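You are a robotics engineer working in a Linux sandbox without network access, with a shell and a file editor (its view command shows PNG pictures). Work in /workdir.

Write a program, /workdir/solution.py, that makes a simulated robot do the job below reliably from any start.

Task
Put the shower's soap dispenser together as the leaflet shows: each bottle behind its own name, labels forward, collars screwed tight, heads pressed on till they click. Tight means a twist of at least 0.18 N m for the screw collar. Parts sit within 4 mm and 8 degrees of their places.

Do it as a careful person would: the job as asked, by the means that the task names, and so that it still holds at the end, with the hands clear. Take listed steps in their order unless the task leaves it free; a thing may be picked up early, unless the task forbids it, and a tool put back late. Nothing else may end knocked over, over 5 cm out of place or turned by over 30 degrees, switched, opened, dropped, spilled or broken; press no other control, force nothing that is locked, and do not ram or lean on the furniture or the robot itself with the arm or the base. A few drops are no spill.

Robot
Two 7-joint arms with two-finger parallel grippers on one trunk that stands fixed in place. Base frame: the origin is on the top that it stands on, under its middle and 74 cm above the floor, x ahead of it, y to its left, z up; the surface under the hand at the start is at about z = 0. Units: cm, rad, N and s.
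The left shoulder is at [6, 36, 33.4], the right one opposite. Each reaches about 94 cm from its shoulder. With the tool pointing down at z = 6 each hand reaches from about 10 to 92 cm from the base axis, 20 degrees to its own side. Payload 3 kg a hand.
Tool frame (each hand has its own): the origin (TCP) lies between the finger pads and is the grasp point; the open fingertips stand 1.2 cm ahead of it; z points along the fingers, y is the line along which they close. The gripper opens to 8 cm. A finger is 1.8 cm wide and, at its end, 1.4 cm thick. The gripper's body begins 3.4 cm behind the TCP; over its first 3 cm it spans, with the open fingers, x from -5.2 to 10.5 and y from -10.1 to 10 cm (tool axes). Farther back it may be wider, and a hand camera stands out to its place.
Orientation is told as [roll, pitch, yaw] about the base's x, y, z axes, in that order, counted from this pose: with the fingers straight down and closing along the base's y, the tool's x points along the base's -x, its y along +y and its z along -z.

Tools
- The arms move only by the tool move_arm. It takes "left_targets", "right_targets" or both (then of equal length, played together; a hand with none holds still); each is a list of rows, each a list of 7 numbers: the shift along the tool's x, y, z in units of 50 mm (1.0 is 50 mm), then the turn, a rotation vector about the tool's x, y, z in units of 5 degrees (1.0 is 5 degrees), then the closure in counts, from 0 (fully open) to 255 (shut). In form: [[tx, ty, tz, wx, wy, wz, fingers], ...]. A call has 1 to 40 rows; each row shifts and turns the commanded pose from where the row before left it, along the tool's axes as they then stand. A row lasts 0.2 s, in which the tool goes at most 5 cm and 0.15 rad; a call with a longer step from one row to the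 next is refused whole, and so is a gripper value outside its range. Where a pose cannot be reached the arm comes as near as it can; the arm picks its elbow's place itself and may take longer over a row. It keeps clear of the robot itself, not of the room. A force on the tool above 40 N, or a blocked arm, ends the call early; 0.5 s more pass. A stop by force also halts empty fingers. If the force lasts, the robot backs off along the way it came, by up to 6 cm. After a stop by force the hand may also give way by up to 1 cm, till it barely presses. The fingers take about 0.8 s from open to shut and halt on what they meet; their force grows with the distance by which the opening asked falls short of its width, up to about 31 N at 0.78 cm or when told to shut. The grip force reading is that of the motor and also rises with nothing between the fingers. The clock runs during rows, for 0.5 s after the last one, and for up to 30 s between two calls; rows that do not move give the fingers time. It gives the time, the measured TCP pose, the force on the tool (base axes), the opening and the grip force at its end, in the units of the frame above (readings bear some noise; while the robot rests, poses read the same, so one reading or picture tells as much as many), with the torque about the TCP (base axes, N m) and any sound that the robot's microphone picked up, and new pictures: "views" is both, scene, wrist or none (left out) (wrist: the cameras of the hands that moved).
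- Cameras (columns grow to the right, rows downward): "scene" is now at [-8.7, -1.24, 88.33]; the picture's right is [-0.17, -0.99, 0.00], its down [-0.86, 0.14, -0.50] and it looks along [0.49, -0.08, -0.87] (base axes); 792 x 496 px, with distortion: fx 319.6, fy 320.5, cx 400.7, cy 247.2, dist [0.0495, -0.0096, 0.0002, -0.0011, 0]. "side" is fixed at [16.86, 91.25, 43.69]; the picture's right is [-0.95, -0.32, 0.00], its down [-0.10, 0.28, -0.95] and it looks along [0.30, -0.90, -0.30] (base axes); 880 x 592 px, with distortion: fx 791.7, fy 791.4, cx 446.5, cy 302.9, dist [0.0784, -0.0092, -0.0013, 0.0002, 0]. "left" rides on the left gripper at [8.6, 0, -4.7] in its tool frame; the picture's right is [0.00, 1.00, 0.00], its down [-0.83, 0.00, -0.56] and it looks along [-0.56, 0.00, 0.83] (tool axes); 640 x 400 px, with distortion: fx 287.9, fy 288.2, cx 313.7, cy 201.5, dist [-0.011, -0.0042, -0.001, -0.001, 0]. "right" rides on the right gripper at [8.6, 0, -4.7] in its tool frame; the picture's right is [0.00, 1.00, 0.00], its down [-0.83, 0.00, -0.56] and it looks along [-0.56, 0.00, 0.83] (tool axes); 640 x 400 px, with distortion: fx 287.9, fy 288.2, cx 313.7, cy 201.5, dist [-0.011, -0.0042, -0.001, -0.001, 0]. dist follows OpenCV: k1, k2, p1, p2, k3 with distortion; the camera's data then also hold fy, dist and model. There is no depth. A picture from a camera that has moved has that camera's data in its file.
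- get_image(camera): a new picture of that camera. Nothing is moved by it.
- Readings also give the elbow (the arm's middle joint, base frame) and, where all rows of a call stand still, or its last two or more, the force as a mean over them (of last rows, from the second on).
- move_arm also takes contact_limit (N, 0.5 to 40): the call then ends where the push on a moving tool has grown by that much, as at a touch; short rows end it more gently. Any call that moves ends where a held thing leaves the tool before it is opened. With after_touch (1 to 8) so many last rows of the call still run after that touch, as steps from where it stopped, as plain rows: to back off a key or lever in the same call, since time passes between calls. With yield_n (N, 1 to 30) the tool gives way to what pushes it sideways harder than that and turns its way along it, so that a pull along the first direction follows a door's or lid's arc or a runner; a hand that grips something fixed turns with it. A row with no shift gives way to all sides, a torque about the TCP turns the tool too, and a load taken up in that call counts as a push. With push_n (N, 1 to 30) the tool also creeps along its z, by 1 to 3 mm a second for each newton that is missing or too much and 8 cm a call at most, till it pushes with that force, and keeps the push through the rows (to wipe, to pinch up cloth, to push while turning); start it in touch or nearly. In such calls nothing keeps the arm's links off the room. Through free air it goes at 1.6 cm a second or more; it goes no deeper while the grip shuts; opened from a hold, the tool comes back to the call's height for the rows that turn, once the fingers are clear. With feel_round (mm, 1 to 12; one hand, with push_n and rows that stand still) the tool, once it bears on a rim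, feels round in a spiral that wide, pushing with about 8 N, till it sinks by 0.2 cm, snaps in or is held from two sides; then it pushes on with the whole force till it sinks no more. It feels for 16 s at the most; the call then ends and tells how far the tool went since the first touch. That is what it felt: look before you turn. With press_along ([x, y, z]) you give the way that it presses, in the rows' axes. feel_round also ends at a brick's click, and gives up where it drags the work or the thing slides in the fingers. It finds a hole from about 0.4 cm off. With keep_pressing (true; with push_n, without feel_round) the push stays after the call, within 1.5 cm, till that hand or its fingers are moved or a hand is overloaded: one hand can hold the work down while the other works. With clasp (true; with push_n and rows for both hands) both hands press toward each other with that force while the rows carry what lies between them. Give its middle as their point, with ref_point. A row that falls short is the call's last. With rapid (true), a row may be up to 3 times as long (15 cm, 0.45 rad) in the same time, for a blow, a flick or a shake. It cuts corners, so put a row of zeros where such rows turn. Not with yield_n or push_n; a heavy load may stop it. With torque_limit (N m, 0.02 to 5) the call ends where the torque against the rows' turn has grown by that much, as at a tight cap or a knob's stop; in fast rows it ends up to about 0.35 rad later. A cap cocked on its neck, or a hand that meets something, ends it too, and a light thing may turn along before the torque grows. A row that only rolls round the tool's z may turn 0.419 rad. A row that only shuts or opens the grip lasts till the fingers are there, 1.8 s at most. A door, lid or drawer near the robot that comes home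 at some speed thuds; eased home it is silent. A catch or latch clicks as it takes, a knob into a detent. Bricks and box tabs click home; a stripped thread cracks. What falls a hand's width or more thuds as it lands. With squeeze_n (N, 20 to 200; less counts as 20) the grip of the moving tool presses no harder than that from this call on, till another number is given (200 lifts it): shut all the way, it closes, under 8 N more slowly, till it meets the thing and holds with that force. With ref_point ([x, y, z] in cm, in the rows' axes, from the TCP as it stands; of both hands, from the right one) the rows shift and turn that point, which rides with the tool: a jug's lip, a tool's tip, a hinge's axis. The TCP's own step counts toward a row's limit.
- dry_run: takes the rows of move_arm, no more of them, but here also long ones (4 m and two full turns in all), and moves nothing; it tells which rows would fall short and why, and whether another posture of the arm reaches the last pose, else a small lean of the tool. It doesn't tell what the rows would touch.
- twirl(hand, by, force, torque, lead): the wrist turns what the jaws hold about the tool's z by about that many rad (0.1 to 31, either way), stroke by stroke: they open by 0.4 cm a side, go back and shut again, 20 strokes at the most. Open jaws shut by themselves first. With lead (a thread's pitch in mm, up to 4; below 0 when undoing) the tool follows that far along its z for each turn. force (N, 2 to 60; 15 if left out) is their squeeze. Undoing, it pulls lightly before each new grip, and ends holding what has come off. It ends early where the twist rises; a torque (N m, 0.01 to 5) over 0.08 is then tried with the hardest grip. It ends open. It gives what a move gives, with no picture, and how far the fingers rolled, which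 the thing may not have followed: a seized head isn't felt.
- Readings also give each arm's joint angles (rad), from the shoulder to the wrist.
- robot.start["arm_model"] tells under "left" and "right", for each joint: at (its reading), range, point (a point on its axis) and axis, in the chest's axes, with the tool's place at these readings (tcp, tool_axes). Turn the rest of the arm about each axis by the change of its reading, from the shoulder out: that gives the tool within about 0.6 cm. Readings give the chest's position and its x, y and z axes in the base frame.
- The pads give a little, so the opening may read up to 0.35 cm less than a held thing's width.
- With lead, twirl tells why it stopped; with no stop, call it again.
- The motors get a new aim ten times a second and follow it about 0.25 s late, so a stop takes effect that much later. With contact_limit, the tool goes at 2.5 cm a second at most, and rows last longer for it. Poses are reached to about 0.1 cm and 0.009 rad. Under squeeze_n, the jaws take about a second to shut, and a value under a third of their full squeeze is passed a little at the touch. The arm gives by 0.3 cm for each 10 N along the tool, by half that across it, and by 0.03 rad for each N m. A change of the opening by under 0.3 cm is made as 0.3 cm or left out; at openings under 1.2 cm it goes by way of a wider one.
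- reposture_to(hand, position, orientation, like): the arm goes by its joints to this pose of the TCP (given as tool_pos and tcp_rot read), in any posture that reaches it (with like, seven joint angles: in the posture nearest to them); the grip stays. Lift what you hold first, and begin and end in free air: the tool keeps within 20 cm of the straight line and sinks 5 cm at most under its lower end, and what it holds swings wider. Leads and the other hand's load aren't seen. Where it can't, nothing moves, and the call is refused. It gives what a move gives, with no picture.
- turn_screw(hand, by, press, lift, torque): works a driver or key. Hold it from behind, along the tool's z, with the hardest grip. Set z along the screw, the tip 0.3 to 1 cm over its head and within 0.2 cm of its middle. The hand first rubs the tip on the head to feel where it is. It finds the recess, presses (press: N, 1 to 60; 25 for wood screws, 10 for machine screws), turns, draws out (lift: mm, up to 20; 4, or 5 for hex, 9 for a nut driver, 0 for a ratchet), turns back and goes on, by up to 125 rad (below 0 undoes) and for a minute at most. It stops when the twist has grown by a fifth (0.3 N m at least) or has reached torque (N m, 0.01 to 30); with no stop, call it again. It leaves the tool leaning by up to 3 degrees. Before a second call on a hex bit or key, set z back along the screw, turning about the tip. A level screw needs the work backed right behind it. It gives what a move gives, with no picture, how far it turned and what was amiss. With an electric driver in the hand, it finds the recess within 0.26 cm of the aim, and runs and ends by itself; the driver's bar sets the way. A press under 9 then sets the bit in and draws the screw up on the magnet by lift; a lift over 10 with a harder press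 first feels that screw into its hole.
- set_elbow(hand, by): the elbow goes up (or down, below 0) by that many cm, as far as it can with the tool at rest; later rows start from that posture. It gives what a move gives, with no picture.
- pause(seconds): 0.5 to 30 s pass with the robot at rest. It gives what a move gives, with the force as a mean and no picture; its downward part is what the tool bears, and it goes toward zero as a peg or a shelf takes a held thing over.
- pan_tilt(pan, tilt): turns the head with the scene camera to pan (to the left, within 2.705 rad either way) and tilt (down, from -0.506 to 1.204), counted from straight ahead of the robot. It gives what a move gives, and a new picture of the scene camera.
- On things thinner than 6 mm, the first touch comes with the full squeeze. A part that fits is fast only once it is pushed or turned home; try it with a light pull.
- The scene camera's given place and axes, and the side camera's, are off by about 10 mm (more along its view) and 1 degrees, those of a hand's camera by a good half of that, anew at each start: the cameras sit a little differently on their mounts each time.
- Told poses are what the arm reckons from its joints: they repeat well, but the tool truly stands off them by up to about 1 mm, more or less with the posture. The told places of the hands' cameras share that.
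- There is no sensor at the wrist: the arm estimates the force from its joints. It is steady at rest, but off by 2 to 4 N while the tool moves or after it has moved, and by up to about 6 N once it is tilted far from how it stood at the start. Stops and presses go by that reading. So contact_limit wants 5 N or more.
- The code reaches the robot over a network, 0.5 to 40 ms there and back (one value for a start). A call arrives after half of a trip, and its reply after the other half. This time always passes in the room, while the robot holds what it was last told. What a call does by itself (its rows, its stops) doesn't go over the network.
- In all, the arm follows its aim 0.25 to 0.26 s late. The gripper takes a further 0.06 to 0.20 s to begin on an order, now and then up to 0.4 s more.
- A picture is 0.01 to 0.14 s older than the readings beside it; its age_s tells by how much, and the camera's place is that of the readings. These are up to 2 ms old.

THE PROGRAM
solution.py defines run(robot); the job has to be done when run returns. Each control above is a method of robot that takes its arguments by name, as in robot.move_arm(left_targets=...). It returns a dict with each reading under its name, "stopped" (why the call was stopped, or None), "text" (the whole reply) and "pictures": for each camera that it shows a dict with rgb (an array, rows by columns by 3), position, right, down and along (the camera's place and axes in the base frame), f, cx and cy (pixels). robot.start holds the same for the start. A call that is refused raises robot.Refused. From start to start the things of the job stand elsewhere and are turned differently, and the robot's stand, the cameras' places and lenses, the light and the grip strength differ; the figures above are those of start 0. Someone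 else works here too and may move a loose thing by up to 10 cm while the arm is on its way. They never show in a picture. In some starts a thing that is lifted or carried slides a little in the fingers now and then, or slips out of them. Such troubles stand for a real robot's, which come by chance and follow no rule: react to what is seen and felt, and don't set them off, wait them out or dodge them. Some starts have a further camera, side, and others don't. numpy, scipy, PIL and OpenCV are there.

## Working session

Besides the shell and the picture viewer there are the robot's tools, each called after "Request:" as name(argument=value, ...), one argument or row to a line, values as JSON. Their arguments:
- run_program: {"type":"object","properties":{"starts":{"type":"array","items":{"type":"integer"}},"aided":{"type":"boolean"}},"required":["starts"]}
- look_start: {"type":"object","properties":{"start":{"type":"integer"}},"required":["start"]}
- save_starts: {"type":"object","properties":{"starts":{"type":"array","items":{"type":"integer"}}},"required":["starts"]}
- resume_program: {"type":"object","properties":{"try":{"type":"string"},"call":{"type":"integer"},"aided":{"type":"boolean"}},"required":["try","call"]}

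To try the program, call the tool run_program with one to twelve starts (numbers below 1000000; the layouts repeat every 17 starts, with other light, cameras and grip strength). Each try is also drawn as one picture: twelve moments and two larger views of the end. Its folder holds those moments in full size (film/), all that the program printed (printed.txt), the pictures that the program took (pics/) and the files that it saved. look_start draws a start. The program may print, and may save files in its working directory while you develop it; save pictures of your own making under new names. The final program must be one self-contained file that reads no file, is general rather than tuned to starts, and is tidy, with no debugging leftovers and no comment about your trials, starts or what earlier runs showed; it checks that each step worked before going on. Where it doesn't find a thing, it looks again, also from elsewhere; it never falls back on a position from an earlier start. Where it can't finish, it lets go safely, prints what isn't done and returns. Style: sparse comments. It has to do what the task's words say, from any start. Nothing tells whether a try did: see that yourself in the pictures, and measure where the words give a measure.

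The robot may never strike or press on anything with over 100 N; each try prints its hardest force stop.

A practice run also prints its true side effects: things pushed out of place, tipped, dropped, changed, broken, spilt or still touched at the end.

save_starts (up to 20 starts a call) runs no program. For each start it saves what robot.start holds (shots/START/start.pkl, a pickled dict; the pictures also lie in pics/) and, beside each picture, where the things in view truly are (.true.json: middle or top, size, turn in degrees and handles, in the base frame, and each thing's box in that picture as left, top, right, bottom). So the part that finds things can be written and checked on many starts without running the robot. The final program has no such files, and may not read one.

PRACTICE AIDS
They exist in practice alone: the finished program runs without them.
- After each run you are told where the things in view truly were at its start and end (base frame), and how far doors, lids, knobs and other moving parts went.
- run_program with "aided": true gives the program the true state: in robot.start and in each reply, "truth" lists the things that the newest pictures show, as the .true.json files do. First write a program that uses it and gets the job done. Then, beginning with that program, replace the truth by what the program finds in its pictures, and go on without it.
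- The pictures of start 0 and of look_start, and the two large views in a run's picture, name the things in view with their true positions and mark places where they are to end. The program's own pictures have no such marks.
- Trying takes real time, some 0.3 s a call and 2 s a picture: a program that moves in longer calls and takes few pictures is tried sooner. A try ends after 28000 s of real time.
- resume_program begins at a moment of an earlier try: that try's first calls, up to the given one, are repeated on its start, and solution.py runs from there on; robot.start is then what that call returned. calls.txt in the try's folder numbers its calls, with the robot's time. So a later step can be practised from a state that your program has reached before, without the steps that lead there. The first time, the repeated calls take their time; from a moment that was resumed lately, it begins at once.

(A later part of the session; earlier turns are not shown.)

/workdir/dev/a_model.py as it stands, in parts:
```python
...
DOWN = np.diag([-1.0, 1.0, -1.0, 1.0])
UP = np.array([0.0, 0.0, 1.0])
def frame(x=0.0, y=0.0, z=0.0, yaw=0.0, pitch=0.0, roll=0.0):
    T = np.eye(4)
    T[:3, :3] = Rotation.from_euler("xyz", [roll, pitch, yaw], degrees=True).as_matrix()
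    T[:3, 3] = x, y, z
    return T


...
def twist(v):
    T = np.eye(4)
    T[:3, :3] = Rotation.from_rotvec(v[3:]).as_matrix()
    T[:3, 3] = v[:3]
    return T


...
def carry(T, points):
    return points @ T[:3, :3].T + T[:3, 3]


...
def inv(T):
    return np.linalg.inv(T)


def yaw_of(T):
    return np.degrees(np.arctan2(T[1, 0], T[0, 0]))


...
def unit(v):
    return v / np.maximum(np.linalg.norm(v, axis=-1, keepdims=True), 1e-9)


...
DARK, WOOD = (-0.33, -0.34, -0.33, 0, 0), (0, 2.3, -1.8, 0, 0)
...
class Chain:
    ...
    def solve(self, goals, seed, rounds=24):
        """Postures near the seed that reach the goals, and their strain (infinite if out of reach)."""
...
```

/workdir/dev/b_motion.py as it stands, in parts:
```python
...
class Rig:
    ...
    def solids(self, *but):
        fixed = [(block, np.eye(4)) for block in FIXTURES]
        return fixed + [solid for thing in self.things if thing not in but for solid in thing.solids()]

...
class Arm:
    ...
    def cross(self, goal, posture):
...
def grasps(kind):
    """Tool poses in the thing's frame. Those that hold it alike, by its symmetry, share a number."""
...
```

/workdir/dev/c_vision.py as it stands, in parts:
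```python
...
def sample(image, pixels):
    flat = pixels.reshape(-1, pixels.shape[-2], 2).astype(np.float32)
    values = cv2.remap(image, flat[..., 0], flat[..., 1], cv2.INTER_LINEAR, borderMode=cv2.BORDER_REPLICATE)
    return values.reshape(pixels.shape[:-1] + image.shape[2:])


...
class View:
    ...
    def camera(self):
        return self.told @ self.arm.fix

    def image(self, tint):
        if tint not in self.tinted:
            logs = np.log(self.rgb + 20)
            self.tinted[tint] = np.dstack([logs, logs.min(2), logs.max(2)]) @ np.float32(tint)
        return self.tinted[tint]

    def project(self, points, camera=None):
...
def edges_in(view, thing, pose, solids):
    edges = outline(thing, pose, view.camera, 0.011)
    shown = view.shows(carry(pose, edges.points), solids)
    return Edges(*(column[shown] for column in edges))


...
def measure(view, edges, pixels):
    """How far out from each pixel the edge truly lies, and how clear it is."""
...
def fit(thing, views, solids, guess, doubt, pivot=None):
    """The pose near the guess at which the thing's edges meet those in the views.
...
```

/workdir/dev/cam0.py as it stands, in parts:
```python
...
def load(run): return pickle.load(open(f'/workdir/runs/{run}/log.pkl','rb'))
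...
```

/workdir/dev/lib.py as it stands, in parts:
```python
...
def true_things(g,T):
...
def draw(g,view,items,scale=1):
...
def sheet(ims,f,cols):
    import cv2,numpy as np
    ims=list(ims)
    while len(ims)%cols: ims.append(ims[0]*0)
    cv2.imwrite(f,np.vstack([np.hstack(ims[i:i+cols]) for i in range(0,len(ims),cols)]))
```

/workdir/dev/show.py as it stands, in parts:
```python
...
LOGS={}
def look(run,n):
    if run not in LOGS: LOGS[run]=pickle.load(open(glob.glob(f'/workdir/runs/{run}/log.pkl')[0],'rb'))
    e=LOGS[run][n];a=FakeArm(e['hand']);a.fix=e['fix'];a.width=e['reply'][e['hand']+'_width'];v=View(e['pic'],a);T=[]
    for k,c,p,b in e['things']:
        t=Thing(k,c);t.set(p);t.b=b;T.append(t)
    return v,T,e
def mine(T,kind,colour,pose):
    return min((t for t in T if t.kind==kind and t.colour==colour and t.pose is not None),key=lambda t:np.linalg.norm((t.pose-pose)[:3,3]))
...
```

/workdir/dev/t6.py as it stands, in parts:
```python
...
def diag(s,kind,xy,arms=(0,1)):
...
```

```bash
cd /workdir && awk '/c4[12][0-9]\]/' runs/015_start8/log.txt | grep -v "follow caddy"| cut -c1-200 | sed 's/joints allow.*\/ the//' | head -30; echo; grep -h "first touch" runs/015*/log.txt | sed 's/joints allow.*\/ the//' | cut -c1-150; grep -h "heard: snap" runs/015*/log.txt | cut -c1-120 | head -20
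```

```text
[ 894.3 c411]     v96 see_part pump s0.47 n45 moved 0.03/0.0 err -0.04 0.05 0.00 yaw -0.4 tilt 0/0.0
[ 894.3 c411]     v96 see_hold head s0.45 n52 moved 0.06/0.1 err -0.19 -0.09 0.05 yaw 6.7 tilt 0/0.3
[ 894.3 c411]     v96 see_hold head s0.45 n49 moved 0.04/0.2 err -0.15 -0.07 0.07 yaw 6.6 tilt 0/0.1
[ 896.2 c413]     v97 see_part pump s0.44 n45 moved 0.00/0.0 err -0.04 0.03 0.00 yaw -0.4 tilt 0/0.0
[ 896.2 c413]     v97 see_hold head s0.42 n49 moved 0.10/0.1 err -0.19 -0.07 0.02 yaw 6.7 tilt 1/0.2
[ 896.2 c413]     v97 see_hold head s0.57 n61 moved 0.19/0.0 err 0.02 0.03 0.15 yaw 6.6 tilt 1/0.2
[ 898.3 c415]     v98 see_part pump s0.53 n60 moved 0.06/0.0 err -0.18 -0.02 0.00 yaw -0.5 tilt 0/0.0
[ 898.3 c415]     v98 see_hold head s0.51 n73 moved 0.23/0.1 err 0.22 0.12 0.37 yaw 8.7 tilt 1/0.2
[ 898.3 c415]     v98 see_hold head s0.53 n59 moved 0.14/0.1 err 0.05 0.04 0.25 yaw 8.6 tilt 1/0.3
[ 900.7 c417]    move_arm left stopped:  row 5 (left hand): TOUCH heard: None [42.63, 1.84, 19.04] [0.3, -1.0, -0.5] 2.07
[ 925.5 c426]   TEXT move_arm left  left tool went since the first touch: [-0.01, -0.01, 0.0] [[0.679, 0.145, 0.01, 2.293, 0.321, 0.843,
[ 925.5 c426]    move_arm left stopped: None heard: None [42.72, 1.82, 18.16] [-1.7, -1.3, 6.3] 2.07
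[ 925.5 c426] PRINT the head does not go into its place

[ 390.2 c235]   TEXT move_arm left  left tool went since the first touch: [-0.04, -0.1, -0.04] [[0.7, 0.305, 0.021, 2.204, 0.0, 0.625, 1.021]]
[ 530.8 c301]   TEXT move_arm left  left tool went since the first touch: [-0.08, -0.11, -0.14] [[0.744, 0.112, -0.01, 2.499, -0.007, 0.525, -1.133]]
[ 864.5 c394]   TEXT move_arm right  right tool went since the first touch: [0.01, 0.08, 0.0] [[1.063, 0.026, 0.066, 2.541, 0.002, 0.565, -3.307]]
[1070.1 c454]   TEXT move_arm left  left tool went since the first touch: [0.02, -0.01, 0.01] [[0.738, 0.007, -0.009, 2.487, 0.005, 0.641, -0.901]]
[1104.7 c472]   TEXT move_arm left  left tool went since the first touch: [-0.03, -0.03, 0.0] [[0.705, 0.033, 0.042, 2.436, -0.099, 0.731, -0.764]]
[1139.0 c490]   TEXT move_arm left  left tool went since the first touch: [-0.03, -0.04, 0.01] [[0.677, 0.028, 0.073, 2.443, -0.119, 0.723, -0.77]]
[1173.4 c508]   TEXT move_arm left  left tool went since the first touch: [0.06, -0.03, 0.01] [[0.646, 0.033, 0.099, 2.436, -0.108, 0.726, -0.798]]
[ 173.2 c81]   TEXT move_arm right  right tool went since the first touch: [-0.28, 0.07, -0.03] [[0.819, 0.286, 0.087, 2.374, -0.056, 0.483, -2.046]]
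[ 418.1 c238]   TEXT move_arm left  left tool went since the first touch: [-0.06, -0.04, -0.13] [[0.74, 0.056, 0.054, 2.583, 0.002, 0.49, 0.895]]
[ 722.0 c313]   TEXT move_arm left  left tool went since the first touch: [-0.22, -0.09, -0.03] [[0.632, 0.356, 0.003, 2.122, 0.012, 0.648, 1.738]]
[ 596.9 c330]   TEXT move_arm right  right tool went since the first touch: [0.22, -0.27, -2.05] / stopped in row 3 (right hand): it sank and bears ag
[ 767.1 c374]   TEXT move_arm left  left tool went since the first touch: [0.04, -0.41, -0.4] [[1.035, 0.552, 0.028, 1.782, -0.003, 0.845, 1.391]]
[ 999.5 c467]   TEXT move_arm right  right tool went since the first touch: [0.05, -0.19, -0.66] / heard: snap / stopped in row 3 (right hand): it san
[ 225.8 c101]   TEXT move_arm left  left tool went since the first touch: [-0.09, 0.06, -0.15] [[0.693, 0.253, 0.068, 2.44, -0.024, 0.429, -3.264]]
[ 524.0 c292]   TEXT move_arm left  left tool went since the first touch: [-0.03, -0.35, -0.16] [[0.881, 0.171, -0.103, 2.416, 0.021, 0.557, -1.452]]
[ 822.2 c370]   TEXT move_arm left  left tool went since the first touch: [-0.1, 0.09, -0.18] [[0.651, -0.115, 0.044, 2.74, 0.024, 0.775, -0.005]]
[ 563.7 c299]   TEXT move_arm left  left tool went since the first touch: [-0.13, 0.01, -0.08] [[0.691, 0.183, 0.049, 2.393, -0.005, 0.559, 0.927]]
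[ 715.1 c339]   TEXT move_arm left  left tool went since the first touch: [0.32, 0.2, -1.21] / stopped in row 3 (left hand): it sank and bears again, 
[ 925.5 c426]   TEXT move_arm left  left tool went since the first touch: [-0.01, -0.01, 0.0] [[0.679, 0.145, 0.01, 2.293, 0.321, 0.843, -2.283]]
[ 959.0 c444]   TEXT move_arm left  left tool went since the first touch: [0.02, 0.13, -0.01] [[0.635, 0.103, 0.037, 2.279, 0.318, 0.883, -2.231]]
[ 993.2 c463]   TEXT move_arm left  left tool went since the first touch: [0.01, 0.15, 0.02] [[0.599, 0.117, 0.07, 2.276, 0.312, 0.894, -2.246]]
[1025.8 c480]   TEXT move_arm left  left tool went since the first touch: [-0.02, 0.02, -0.01] [[0.576, 0.115, 0.105, 2.283, 0.291, 0.869, -2.236]]
[ 839.4 c368]    move_arm right stopped: None heard: snap [47.73, -0.61, 18.18] [-1.9, -2.8, 16.1] 2.12
[ 875.3 c396]    move_arm right stopped: None heard: snap [39.91, -1.19, 18.22] [-2.0, -2.3, 14.0] 2.09
[ 919.5 c425]    move_arm right stopped: None heard: snap [32.13, -1.72, 18.1] [-3.0, -1.8, 15.3] 2.07
[1236.3 c551]    move_arm right stopped: None heard: snap [41.19, 4.88, 18.18] [-0.5, -3.7, 20.7] 2.11
[1283.1 c583]    move_arm left stopped: None heard: snap [33.35, 5.01, 17.99] [-3.8, 3.9, 20.9] 2.09
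[1368.5 c637]    move_arm right stopped: None heard: snap [25.49, 5.51, 17.91] [-1.1, -0.7, 14.9] 2.13
[ 864.0 c355]    move_arm left stopped: None heard: snap [37.29, 3.91, 17.85] [1.7, 2.4, 11.9] 2.13
[ 896.9 c384]    move_arm left stopped: None heard: snap [45.04, 3.07, 17.89] [-1.6, 4.9, 19.3] 2.11
[ 944.2 c415]    move_arm right stopped: None heard: snap [52.84, 1.82, 18.12] [0.6, -3.7, 15.9] 2.08
[ 945.2 c430]    move_arm right stopped: None heard: snap [53.02, -19.26, 18.1] [-2.3, 1.5, 14.7] 2.11
[ 999.5 c467]   TEXT move_arm right joints allow a turn about the tool's z of: [0.698, -5.236] / the right tool went sin
[ 999.5 c467]    move_arm right stopped:  row 3 (right hand): it sank and bears again, or is held from two sides heard: 
[1088.7 c525]    move_arm left stopped: None heard: snap [37.47, -20.65, 17.86] [-1.4, 0.1, 17.6] 2.11
[ 977.5 c418]    move_arm left stopped: None heard: snap [41.73, 1.7, 17.97] [-0.5, 3.8, 19.1] 2.12
[1022.1 c448]    move_arm left stopped: None heard: snap [36.68, 7.7, 18.18] [-0.5, 3.6, 15.0] 2.12
[1069.4 c481]    move_arm right stopped: None heard: snap [32.18, 14.37, 17.9] [-0.4, -1.9, 16.9] 2.13
[ 867.8 c391]    move_arm left stopped: None heard: snap [40.06, 9.21, 17.89] [-1.5, 0.2, 14.1] 2.15
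```

```bash
cd /workdir/dev && cat > t19.py <<'EOF'
"""errors of every logged fit along the hand's horizontal x and y"""
from show import *
import collections
def truth_of(e,kind,colour,pose):
    c=[t for t in true_things(globals(),e['reply'].get('truth',[])) if t.kind==kind and t.colour==colour]
    if not c: return None
    t=min(c,key=lambda t:np.linalg.norm((t.pose-pose)[:3,3]))
    return t if np.linalg.norm((t.pose-pose)[:3,3])<1 else None
def hand(e):
    h=e['hand'];r=e['reply'];ro,p,y=np.degrees(r[h+'_tcp_rot']);return frame(*r[h+'_tool_pos'],y,p,ro)@DOWN
def axes(P):
    y=P[:3,1];x=np.cross(y,-UP);return np.array([x,y,UP])
if __name__=='__main__':
  S=collections.defaultdict(list)
  for d in sorted(glob.glob(f'/workdir/runs/{sys.argv[1]}_*')):
    run=os.path.basename(d);look(run,0)
    for e in LOGS[run]:
        P=hand(e);A=axes(P)
        if P[2,2]>-.99: continue
        for k,c,guess,doubt,pivot,pose,score in e['fits']:
            t=truth_of(e,k,c,pose)
            if t is None or score<.4: continue
            rel=A@(pose-P)[:3,3]
            if pivot is not None:
                S[k,'hold slid' if doubt[2]>.5 else 'hold firm'].append((run,e['hand'],*(A@(pose-t.pose)[:3,3])))
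                if doubt[2]<.5: S[k,'hold mech'].append((run,e['hand'],*(A@(guess-t.pose)[:3,3])))
            elif doubt[0]<.3: S[k,'part'].append((run,e['hand'],*(A@(pose-t.pose)[:3,3])))
            elif k=='caddy': S[k,'caddy'].append((run,e['hand'],*(A@(pose-t.pose)[:3,3])))
            elif np.hypot(*rel[:2])<4: S[k,'pick '+('low' if P[2,3]-pose[2,3]-grasps(k).tools[0][2,3]<3.5 else 'high')].append((run,e['hand'],*(A@(pose-t.pose)[:3,3])))
    del LOGS[run]
  for key in sorted(S):
    v=np.array([r[2:] for r in S[key]]);print(key,len(v),'mean',v.mean(0).round(2),'sd',v.std(0).round(2))
EOF
python t19.py 015
```

```text
('bottle', 'hold firm') 58 mean [-0.14  0.03  0.02] sd [0.08 0.09 0.05]
('bottle', 'hold mech') 58 mean [-0.11  0.02  0.02] sd [0.09 0.06 0.05]
('bottle', 'hold slid') 58 mean [-0.13  0.03  0.03] sd [0.09 0.09 0.05]
('bottle', 'part') 102 mean [-0.01  0.02 -0.  ] sd [0.06 0.08 0.  ]
('bottle', 'pick high') 19 mean [-0.11  0.02  0.  ] sd [0.1  0.07 0.  ]
('bottle', 'pick low') 19 mean [-0.16  0.02  0.  ] sd [0.1  0.07 0.  ]
('caddy', 'caddy') 230 mean [0.01 0.03 0.  ] sd [0.08 0.08 0.  ]
('collar', 'hold firm') 71 mean [-0.21  0.05  0.05] sd [0.11 0.08 0.08]
('collar', 'hold mech') 71 mean [-0.16  0.03  0.04] sd [0.06 0.07 0.09]
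('collar', 'hold slid') 74 mean [-0.16  0.05  0.1 ] sd [0.05 0.08 0.09]
('collar', 'part') 36 mean [-0.1   0.03 -0.  ] sd [0.07 0.05 0.  ]
('collar', 'pick high') 12 mean [-0.05  0.02  0.  ] sd [0.04 0.08 0.  ]
('collar', 'pick low') 15 mean [-0.16  0.05  0.  ] sd [0.05 0.07 0.  ]
('head', 'hold firm') 41 mean [-0.04 -0.01  0.1 ] sd [0.08 0.06 0.08]
('head', 'hold mech') 41 mean [-0.04 -0.01  0.1 ] sd [0.09 0.05 0.08]
('head', 'hold slid') 41 mean [-0.02 -0.    0.15] sd [0.06 0.06 0.06]
('head', 'pick high') 9 mean [-0.07  0.04  0.  ] sd [0.05 0.06 0.  ]
('head', 'pick low') 9 mean [-0.13  0.03  0.  ] sd [0.04 0.06 0.  ]
('pump', 'hold firm') 67 mean [-0.14 -0.   -0.  ] sd [0.07 0.07 0.03]
('pump', 'hold mech') 67 mean [-0.16 -0.   -0.  ] sd [0.08 0.05 0.03]
('pump', 'hold slid') 65 mean [-0.14 -0.   -0.02] sd [0.1  0.06 0.09]
('pump', 'part') 18 mean [-0.06  0.01 -0.  ] sd [0.05 0.06 0.  ]
('pump', 'pick high') 17 mean [-0.08 -0.   -0.  ] sd [0.06 0.07 0.  ]
('pump', 'pick low') 17 mean [-0.16 -0.01 -0.  ] sd [0.07 0.07 0.  ]
('stand', 'pick high') 6 mean [-0.07  0.01  0.  ] sd [0.07 0.07 0.  ]
('tray', 'hold firm') 31 mean [-0.09  0.    0.08] sd [0.05 0.07 0.08]
('tray', 'hold mech') 31 mean [-0.08  0.01  0.08] sd [0.04 0.06 0.08]
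('tray', 'hold slid') 32 mean [-0.1   0.02  0.14] sd [0.15 0.07 0.15]
('tray', 'pick high') 6 mean [-0.09  0.01  0.  ] sd [0.03 0.13 0.  ]
('tray', 'pick low') 7 mean [-0.1  0.   0. ] sd [0.05 0.06 0.  ]
```

```bash
cd /workdir/dev && cat t17.py; cat > t20.py <<'EOF'
from t19 import *
S=collections.defaultdict(list)
for d in sorted(glob.glob(f'/workdir/runs/{sys.argv[1]}_*')):
    run=os.path.basename(d);look(run,0)
    for e in LOGS[run]:
        P=hand(e);A=axes(P);R={}
        for k,c,guess,doubt,pivot,pose,score in e['fits']:
            t=truth_of(e,k,c,pose)
            if t is None or score<.4: continue
            if pivot is not None:
                kind=k;R['slid' if doubt[2]>.5 else 'firm']=A@(pose-t.pose)[:3,3]
                if doubt[2]<.5:R['mech']=A@(guess-t.pose)[:3,3]
            elif doubt[0]<.3 or k=='caddy': R['t']=A@(pose-t.pose)[:3,3]
        for m in('mech','firm','slid'):
            if m in R and 't' in R: S[kind,m].append(R[m]-R['t'])
    del LOGS[run]
for key in sorted(S):
    v=np.array(S[key]);print(key,len(v),'mean',v.mean(0).round(2),'sd',v.std(0).round(2))
EOF
python t20.py 015
```

```text
from show import *
np.set_printoptions(precision=2,suppress=True,linewidth=170)
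src=open('c_vision.py').read();src=src[src.index('def calibrate('):]
var=sys.argv[1]
if 'b' in var:
    src=src.replace("x[15:].reshape","x[16:].reshape").replace("15 + 6","16 + 6").replace(".sum(1)\n            errors",".sum(1) + x[15]\n            errors").replace("    caddy.set(","    print('bias',x[15].round(2),end=' ');caddy.set(")
if 's' in var: src=src.replace("[0.08, 0.003]","[0.04, 0.0015]")
exec(src)
allr={}
for run in ['012_start2','012_start3','012_start5','012_start6']:
    arms={h:FakeArm(h) for h in('left','right')};vs=[]
    for n in range(10):
        v,T,e=look(run,n);v.arm=arms[e['hand']];vs.append(v)
    v,T,e=look(run,10);c=[t for t in T if t.kind=='caddy'][0]
    if 'o' in var: c.shape=c.shape[:1]
    if 'w' in var: c.shape=c.shape[:1]+c.shape[2:]
    for i in (0,1): calibrate(c,vs,[s for t in T if t.kind=='leaflet' for s in t.solids()])
    res={}
    for n,e in enumerate(LOGS[run]):
        for k,col,guess,doubt,pivot,pose,score in e['fits'][-1:]:
            if k in('collar','bottle','pump') and pivot is None and score>.6 and not any(t[3]=='Arm' for t in e['things']):
                v,T,_=look(run,n);v.arm=arms[e['hand']];t=mine(T,k,col,guess)
                tr=mine(true_things(globals(),e['reply']['truth']),k,col,guess)
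                if abs(tr.pose[2,3]-pose[2,3])>.3: continue
                r=fit(t,[v],[s for u in T if u is not t for s in u.solids()],pose,(.3,.3,0,0,0,2*(k=='bottle')))
                d=v.tool[:3,:3].T@((r.pose-tr.pose)[:3,3]*[1,1,0]);near=np.linalg.norm(v.camera[:3,3]-carry(pose,t.skin).max(0))<16
                res.setdefault(near,[]).append(d[:2]);allr.setdefault(near,[]).append(d[:2])
    print(run[-1],{k:np.mean(x,0) for k,x in res.items()},[a.fix[:3,3] for a in arms.values()]);del LOGS[run]
print(var,{k:(np.mean(x,0),np.std(x,0),len(x)) for k,x in allr.items()})
('bottle', 'firm') 54 mean [-0.09 -0.    0.01] sd [0.04 0.05 0.04]
('bottle', 'mech') 54 mean [-0.07 -0.02  0.02] sd [0.05 0.06 0.04]
('bottle', 'slid') 54 mean [-0.08 -0.01  0.01] sd [0.05 0.05 0.07]
('collar', 'firm') 54 mean [-0.2   0.    0.04] sd [0.1  0.05 0.07]
('collar', 'mech') 54 mean [-0.15 -0.02  0.03] sd [0.08 0.06 0.07]
('collar', 'slid') 57 mean [-0.16  0.    0.09] sd [0.07 0.05 0.08]
('head', 'firm') 63 mean [-0.06 -0.01  0.08] sd [0.12 0.08 0.1 ]
('head', 'mech') 63 mean [-0.05 -0.01  0.07] sd [0.12 0.08 0.1 ]
('head', 'slid') 63 mean [-0.03 -0.01  0.12] sd [0.1  0.08 0.09]
('pump', 'firm') 51 mean [-0.13 -0.   -0.  ] sd [0.06 0.06 0.03]
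('pump', 'mech') 51 mean [-0.14 -0.   -0.  ] sd [0.06 0.07 0.03]
('pump', 'slid') 49 mean [-0.12 -0.   -0.03] sd [0.08 0.06 0.09]
('tray', 'firm') 23 mean [-0.08 -0.05  0.08] sd [0.05 0.05 0.08]
('tray', 'mech') 23 mean [-0.07 -0.04  0.08] sd [0.05 0.07 0.08]
('tray', 'slid') 24 mean [-0.07 -0.03  0.15] sd [0.06 0.05 0.15]
```

```bash
cd /workdir/dev && python - <<'EOF'
from show import *
ims=[]
for run,n in (('015_start8',5),('015_start8',80),('015_start8',98),('015_start8',77)):
    v,T,e=look(run,n)
    im=v.lens['rgb'][...,::-1]
    ims.append(cv2.resize(im[200:400,150:470],(640,400),interpolation=cv2.INTER_CUBIC))
sheet(ims,'/workdir/v/a.png',2)
EOF
```

```text
(no output)
```

View /workdir/v/a.png

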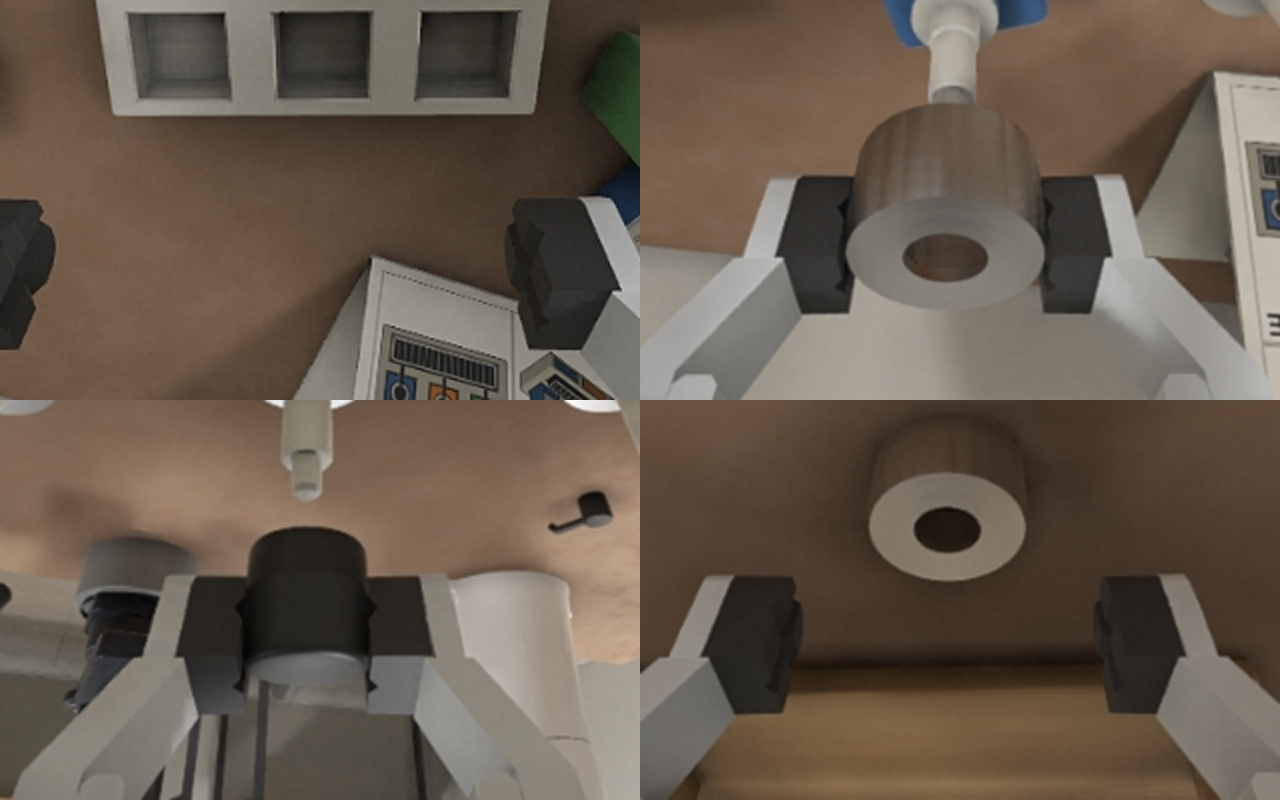

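```bash
cd /workdir/dev && cat > t21.py <<'EOF'
from t19 import *
np.set_printoptions(precision=2,suppress=True,linewidth=170)
def profile(v,pts,normal):
    px=v.project(carry(v.tool,pts));steps=np.arange(-12,12.1,.25)
    lv=sample(v.image(DARK),px[:,None]+steps[:,None]*np.array(normal)).mean(0)
    g=lv[:-4]-lv[4:];i=g.argmax();return steps[i+2]
if __name__=='__main__':
  allr=[]
  for d in sorted(glob.glob(f'/workdir/runs/015_*')):
    run=os.path.basename(d);look(run,0);fix={e['hand']:e['fix'] for e in LOGS[run][8:]}
    for h in fix:
        R=[]
        for n in range(10):
            v,T,e=look(run,n)
            if e['hand']!=h: continue
            v.arm.fix=fix[h];w=v.arm.width/2;ys=np.linspace(.25,.75,9);zs=np.linspace(-.6,.9,9);r=[]
            for s in(1,-1):
                r+=[profile(v,np.c_[.9+0*ys,s*(w+ys),1.2+0*ys],(0,-1)),profile(v,np.c_[-.9+0*ys,s*(w+ys),-.9+0*ys],(0,1)),profile(v,np.c_[.9+0*zs,s*(w+1.0)+0*zs,zs],(s*.91,-.41))]
            R.append(r)
        print(run[4:],h[0],np.median(R,0),'fix',fix[h][:3,3],len(R));allr.append(np.median(R,0))
    del LOGS[run]
  print(np.mean(allr,0),np.std(allr,0))
EOF
python t21.py
```

```text
start1 l [-10.25 -11.5   -3.   -10.25 -11.5   -2.75] fix [-0.31 -0.29  0.91] 5
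start10 l [-8.   -8.75 -2.25 -7.5  -9.75 -3.  ] fix [ 0.08  0.58 -0.58] 5
start10 r [-9.   -8.5  -4.25 -9.25 -9.25 -1.  ] fix [ 0.51  0.07 -0.2 ] 5
start11 l [-11.    -7.25  -2.5  -10.75  -7.    -6.  ] fix [ 0.16  0.11 -0.46] 5
start11 r [-5.5  -2.25 -3.5  -5.   -2.5  -5.75] fix [-0.08  0.18 -0.95] 5
start12 l [-11.5  -11.5   -3.5  -11.5  -11.5   -3.75] fix [0.28 0.2  1.32] 5
start12 r [-11.5  -11.5   -3.5  -11.5  -10.25  -3.75] fix [ 0.   -0.4   0.26] 5
start2 l [-8.25 -8.5  -3.75 -8.   -9.   -2.75] fix [ 0.32 -0.06 -0.81] 5
start2 r [-10.25  -6.25  -3.5   -9.5   -7.    -1.75] fix [ 0.72  0.74 -0.5 ] 5
start3 l [-10.25  -6.75  -2.    -9.75  -7.    -2.5 ] fix [-0.11 -0.04 -0.65] 5
start3 r [-11.    -6.75  -2.75 -10.75  -7.75  -1.75] fix [0.11 0.52 0.14] 5
start5 l [-11.5  -11.5    0.75 -11.5  -11.5   -7.  ] fix [ 0.26 -0.24  0.99] 5
start5 r [-11.    -6.25  -0.5  -10.75  -6.75  -7.  ] fix [ 0.72 -0.02 -0.67] 5
start7 l [-9.25 -9.5  -3.25 -9.75 -9.5  -3.25] fix [-0.   -0.43 -0.12] 5
start7 r [-9.5  -7.   -3.   -8.25 -8.5  -1.25] fix [-0.16  0.43 -0.81] 5
start8 l [-9.75 -6.25 -1.25 -9.5  -6.   -3.75] fix [ 0.37  0.09 -1.04] 5
start8 r [-11.5   -4.25  -3.5  -11.5   -5.5   -2.75] fix [ 0.86  0.1  -0.23] 5
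start9 l [-0.25  4.   -9.25  0.75  3.25 -7.  ] fix [-0.36 -0.07 -0.57] 5
[-9.4  -7.24 -3.03 -9.12 -7.61 -3.71] [2.69 3.7  1.94 2.91 3.49 1.94]
```

```bash
cd /workdir/dev && cat > t22.py <<'EOF'
from t19 import *
ims=[]
for run,n in (('015_start8',80),('015_start8',77),('015_start3',20),('015_start12',20)):
    v,T,e=look(run,n);sc=4
    im=cv2.resize(v.lens['rgb'][...,::-1].copy(),None,fx=sc,fy=sc,interpolation=cv2.INTER_CUBIC);w=v.arm.width/2
    for s in(1,-1):
        for x in(.9,-.9):
            for y in (0,1.0):
                for z in(1.2,-.9):
                    p=v.project(carry(v.tool,np.array([x,s*(w+y),z])));cv2.circle(im,tuple(((p+.5)*sc).astype(int)),3,(0,0,255) if x>0 else (0,255,0),-1)
    cx=int(v.project(carry(v.tool,np.array([0,w+.5,0])))[0])
    ims.append(im[270*sc:370*sc,(cx-80)*sc:(cx+80)*sc]);print(2*w)
sheet(ims,'/workdir/v/a.png',2)
EOF
python t22.py
```

```text
3.33
5.59
4.99
3.72
```

View /workdir/v/a.png

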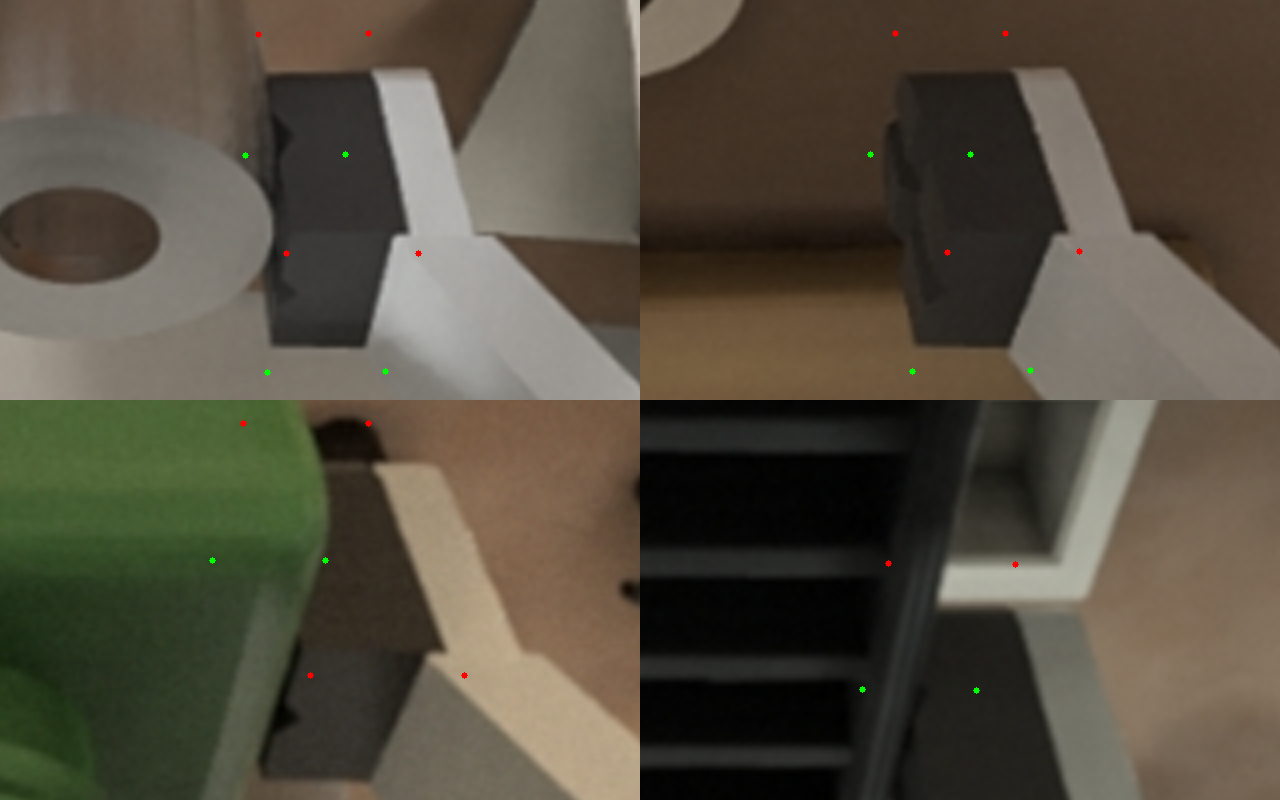

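```bash
cd /workdir/dev && cat > t23.py <<'EOF'
"""truth-based camera fixes for each run -> /tmp/truefix.pkl"""
from t19 import *
np.set_printoptions(precision=2,suppress=True,linewidth=170)
out={}
for d in sorted(glob.glob(f'/workdir/runs/015_*')):
    run=os.path.basename(d);look(run,0)
    if len(LOGS[run])<28: del LOGS[run];continue
    fix={e['hand']:e['fix'] for e in LOGS[run][8:]};obs=[];inst={}
    for n,e in enumerate(LOGS[run]):
        v,T,_=look(run,n);v.arm.fix=fix[e['hand']]
        items=[(k,c,pose) for k,c,guess,doubt,pivot,pose,score in e['fits'] if pivot is None and score>.7 and k in('caddy','collar','bottle','pump','tray')]
        if n<10:
            c=[t for t in look(run,10)[1] if t.kind=='caddy'][0];T=look(run,10)[1];items=[('caddy',None,c.pose)]
        for k,c,pose in items:
            t=truth_of(e,k,c,pose)
            if t is None or t.tilt>0 or abs(t.pose[2,3]-pose[2,3])>.06: continue
            m=mine(T,k,c,pose);sol=[s for u in T if u is not m for s in u.solids()]
            pose=fit(m,[v],sol,pose,(.2,.2,0,0,0,1*(k!='collar' and k!='pump'))).pose
            ed=edges_in(v,m,pose,sol)
            if len(ed.points)<30: continue
            P=carry(pose,ed.points);px=v.project(P);off,cl=measure(v,ed,px)
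            key=(k,c,tuple(t.pose[:3,3].round(2)));i=inst.setdefault(key,(len(inst),t.pose[:3,3],yaw_of(pose)))
            Jc=np.stack([((v.project(P,v.camera@twist(w*1e-3))-px)*ed.normals).sum(1)*1e3 for w in np.eye(6)],1)
            piv=frame(*pose[:3,3]);Jt=np.stack([((v.project(carry(piv@twist(np.eye(6)[j]*1e-3)@inv(piv),P))-px)*ed.normals).sum(1)*1e3 for j in(0,1,5)],1)
            base=np.r_[(i[1]-pose[:3,3])[:2],np.radians((i[2]-yaw_of(pose)+45)%90-45)*(k not in('collar','pump'))]
            obs.append((n,e['hand']=='right',i[0],Jc,Jt,off-Jt@base,cl*min(1,40/len(cl))))
    V=sorted({o[0] for o in obs});N=12+3*len(inst)+6*len(V)
    prior=np.r_[np.zeros(12)+1e-3,np.tile(1/np.array([.04,.04,.02])**2,len(inst)),np.tile(1/np.repeat([.05,.001],3)**2,len(V))];x=np.zeros(N)
    for it in range(5):
        H=np.diag(prior);b=np.zeros(N)
        for n,h,i,Jc,Jt,r,w in obs:
            idx=np.r_[6*h+np.arange(6),12+3*i+np.arange(3),12+3*len(inst)+6*V.index(n)+np.arange(6)];J=np.c_[Jc,Jt,Jc]
            ww=w/(1+((r-J@x[idx])/(3 if it==0 else .7))**2)/.8**2;H[np.ix_(idx,idx)]+=J.T@(ww[:,None]*J);b[idx]+=J.T@(ww*r)
        x=np.linalg.solve(H,b)
    sd=np.sqrt(np.diag(np.linalg.inv(H)))
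    for h,name in enumerate(('left','right')):
        dx=x[6*h:6*h+6];out[run,name]=fix[name]@twist(dx),sd[6*h:6*h+6]
        print(run[4:],name[0],sum(o[1]==h for o in obs),dx[:3],np.degrees(dx[3:]),'sd',sd[6*h:6*h+3])
    del LOGS[run]
pickle.dump(out,open('/tmp/truefix.pkl','wb'))
EOF
time python t23.py
```

```text
start10 l 44 [-0.02 -0.03 -0.01] [-0.09 -0.02 -0.  ] sd [0.02 0.02 0.01]
start10 r 63 [ 0.05 -0.01  0.  ] [ 0.03  0.02 -0.11] sd [0.02 0.02 0.01]
start11 l 8 [-0.17 -0.05  0.06] [-0.08  0.16  0.04] sd [0.05 0.04 0.03]
start11 r 22 [-0.04 -0.24 -0.03] [-0.24  0.03  0.02] sd [0.03 0.02 0.02]
start12 l 58 [-0.   -0.07 -0.  ] [-0.17  0.02 -0.02] sd [0.02 0.02 0.01]
start12 r 97 [ 0.02 -0.05  0.01] [-0.04 -0.02 -0.  ] sd [0.01 0.01 0.01]
start2 l 17 [0.06 0.07 0.09] [ 0.17 -0.14 -0.15] sd [0.04 0.03 0.03]
start2 r 8 [-0.1  -0.08 -0.1 ] [-0.08  0.11 -0.09] sd [0.06 0.05 0.03]
start3 l 69 [ 0.   -0.02 -0.02] [-0.04 -0.    0.03] sd [0.02 0.02 0.01]
start3 r 38 [0.03 0.04 0.03] [ 0.05 -0.14 -0.04] sd [0.02 0.02 0.01]
start5 l 39 [-0.14 -0.02  0.01] [-0.01  0.12 -0.07] sd [0.02 0.02 0.01]
start5 r 75 [-0.16 -0.1  -0.06] [-0.09  0.16 -0.06] sd [0.02 0.02 0.01]
start7 l 61 [-0.01 -0.07 -0.03] [-0.01  0.02 -0.11] sd [0.02 0.02 0.01]
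start7 r 61 [ 0.03  0.03 -0.02] [ 0.1  -0.04 -0.15] sd [0.02 0.02 0.01]
start8 l 63 [-0.13 -0.08 -0.01] [-0.21  0.18 -0.04] sd [0.02 0.02 0.01]
start8 r 55 [ 0.03 -0.03 -0.01] [ 0.03 -0.12 -0.07] sd [0.02 0.02 0.01]
real	1m13.519s
user	1m12.835s
sys	0m1.206s
```

```bash
cd /workdir/dev && sed -i "s/^        for k,c,pose in items:/        for k,c,pose in items:\n            if k in sys.argv[1:]: continue/" t23.py && cp /tmp/truefix.pkl /tmp/truefix_all.pkl && python t23.py caddy
```

```text
start10 l 21 [-0.03 -0.05 -0.1 ] [-0.04  0.02 -0.08] sd [0.03 0.04 0.02]
start10 r 33 [ 0.07 -0.02 -0.08] [ 0.09 -0.01 -0.08] sd [0.02 0.02 0.02]
start11 l 1 [-1.79  0.81 -0.08] [-0.08  1.93 -3.33] sd [3.51 2.46 1.96]
start11 r 11 [-0.05 -0.28 -0.11] [-0.22  0.08  0.08] sd [0.04 0.03 0.02]
start12 l 26 [ 0.05 -0.09 -0.08] [-0.07 -0.14 -0.04] sd [0.02 0.02 0.02]
start12 r 61 [ 0.03 -0.1  -0.05] [-0.07 -0.01 -0.  ] sd [0.02 0.02 0.01]
start2 l 9 [ 0.08 -0.11 -0.02] [ 0.06 -0.36  0.1 ] sd [0.09 0.08 0.06]
start2 r 3 [-0.06 -0.13 -0.19] [ 0.11 -0.13  0.07] sd [0.07 0.06 0.05]
start3 l 40 [-0.03 -0.09 -0.07] [-0.19  0.08  0.01] sd [0.02 0.03 0.02]
start3 r 20 [ 0.   -0.02 -0.03] [-0.06 -0.23  0.02] sd [0.03 0.03 0.02]
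start5 l 18 [-0.17 -0.06 -0.12] [ 0.1   0.12 -0.  ] sd [0.03 0.03 0.02]
start5 r 50 [-0.16 -0.14 -0.13] [-0.13  0.15 -0.02] sd [0.02 0.02 0.02]
start7 l 33 [ 0.03 -0.13 -0.09] [-0.02 -0.14  0.03] sd [0.02 0.02 0.02]
start7 r 36 [ 0.08  0.04 -0.15] [ 0.22 -0.13 -0.13] sd [0.03 0.03 0.02]
start8 l 27 [-0.14 -0.08 -0.1 ] [-0.06  0.26 -0.11] sd [0.03 0.03 0.02]
start8 r 32 [ 0.04 -0.06 -0.09] [ 0.08 -0.19 -0.11] sd [0.03 0.02 0.02]
```

```bash
cd /workdir/dev && cat > t24.py <<'EOF'
"""caddy edge residuals (cm) by block / side under the truth-based fix"""
from t19 import *
np.set_printoptions(precision=2,suppress=True,linewidth=170)
F=pickle.load(open('/tmp/truefix.pkl','rb'));S=collections.defaultdict(list);ims=[]
for s in (3,5,7,8,10,12):
    run=f'015_start{s}';look(run,0)
    C=np.array([f[5] for e in LOGS[run] for f in e['fits'] if f[0]=='caddy']);T=look(run,10)[1];c=[t for t in T if t.kind=='caddy'][0];pose=c.pose
    for n in range(10):
        v,_,e=look(run,n);v.arm.fix=F[run,e['hand']][0];sol=[s for u in T if u is not c for s in u.solids()]
        ed=edges_in(v,c,pose,sol)
        if len(ed.points)<60: continue
        P=carry(pose,ed.points);px=v.project(P);off,cl=measure(v,ed,px);eye=v.camera[:3,3];dist=np.linalg.norm(P-eye,axis=1)
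        o=off*dist/288
        q=ed.points;blk=np.where(ed.tints[:,3]>0,np.where(q[:,2]>2,'top','bot'),np.where(q[:,1]<-1,'slot','well'))
        ray=unit(P-eye);n3=unit(ed.normals@v.camera[:3,:2].T);facing=(n3*unit(ray*[1,1,0])).sum(1);obl=np.hypot(*ray[:,:2].T)
        for b,f,ob,oo,cc in zip(blk,facing,obl,o,cl):
            if cc>.5: S[b,'far' if f>.5 else 'near' if f<-.5 else 'side','obl' if ob>.4 else 'flat'].append(oo)
        if n==6 and len(ims)<4:
            im=draw(globals(),v,[(c,pose,sol)],3);x,y=(px.mean(0)*3).astype(int);ims.append(cv2.getRectSubPix(im,(640,400),(float(x),float(y))))
    del LOGS[run]
for k in sorted(S): print(*k,len(S[k]),np.percentile(S[k],[25,50,75]))
sheet(ims,'/workdir/v/a.png',2)
EOF
python t24.py
```

```text
bot near flat 857 [-0.12 -0.05  0.06]
bot near obl 276 [-0.3  -0.24 -0.07]
bot side flat 887 [-0.04  0.03  0.09]
bot side obl 477 [-0.11 -0.01  0.07]
slot far flat 1513 [-0.08 -0.03  0.05]
slot far obl 1708 [-0.07 -0.02  0.04]
slot near flat 1514 [0.01 0.07 0.11]
slot near obl 530 [-0.06  0.03  0.11]
slot side flat 599 [0.02 0.1  0.15]
slot side obl 797 [0.01 0.08 0.14]
top far flat 1720 [-0.03  0.03  0.09]
top far obl 4142 [-0.05 -0.01  0.06]
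top side flat 1008 [0.03 0.07 0.11]
top side obl 744 [-0.06  0.05  0.09]
well far flat 1668 [-0.05 -0.    0.05]
well far obl 1790 [-0.03  0.03  0.11]
well near flat 1007 [-0.02  0.04  0.1 ]
well near obl 1017 [-0.05  0.01  0.07]
well side flat 1403 [-0.02  0.04  0.09]
well side obl 1503 [-0.05  0.02  0.08]
```

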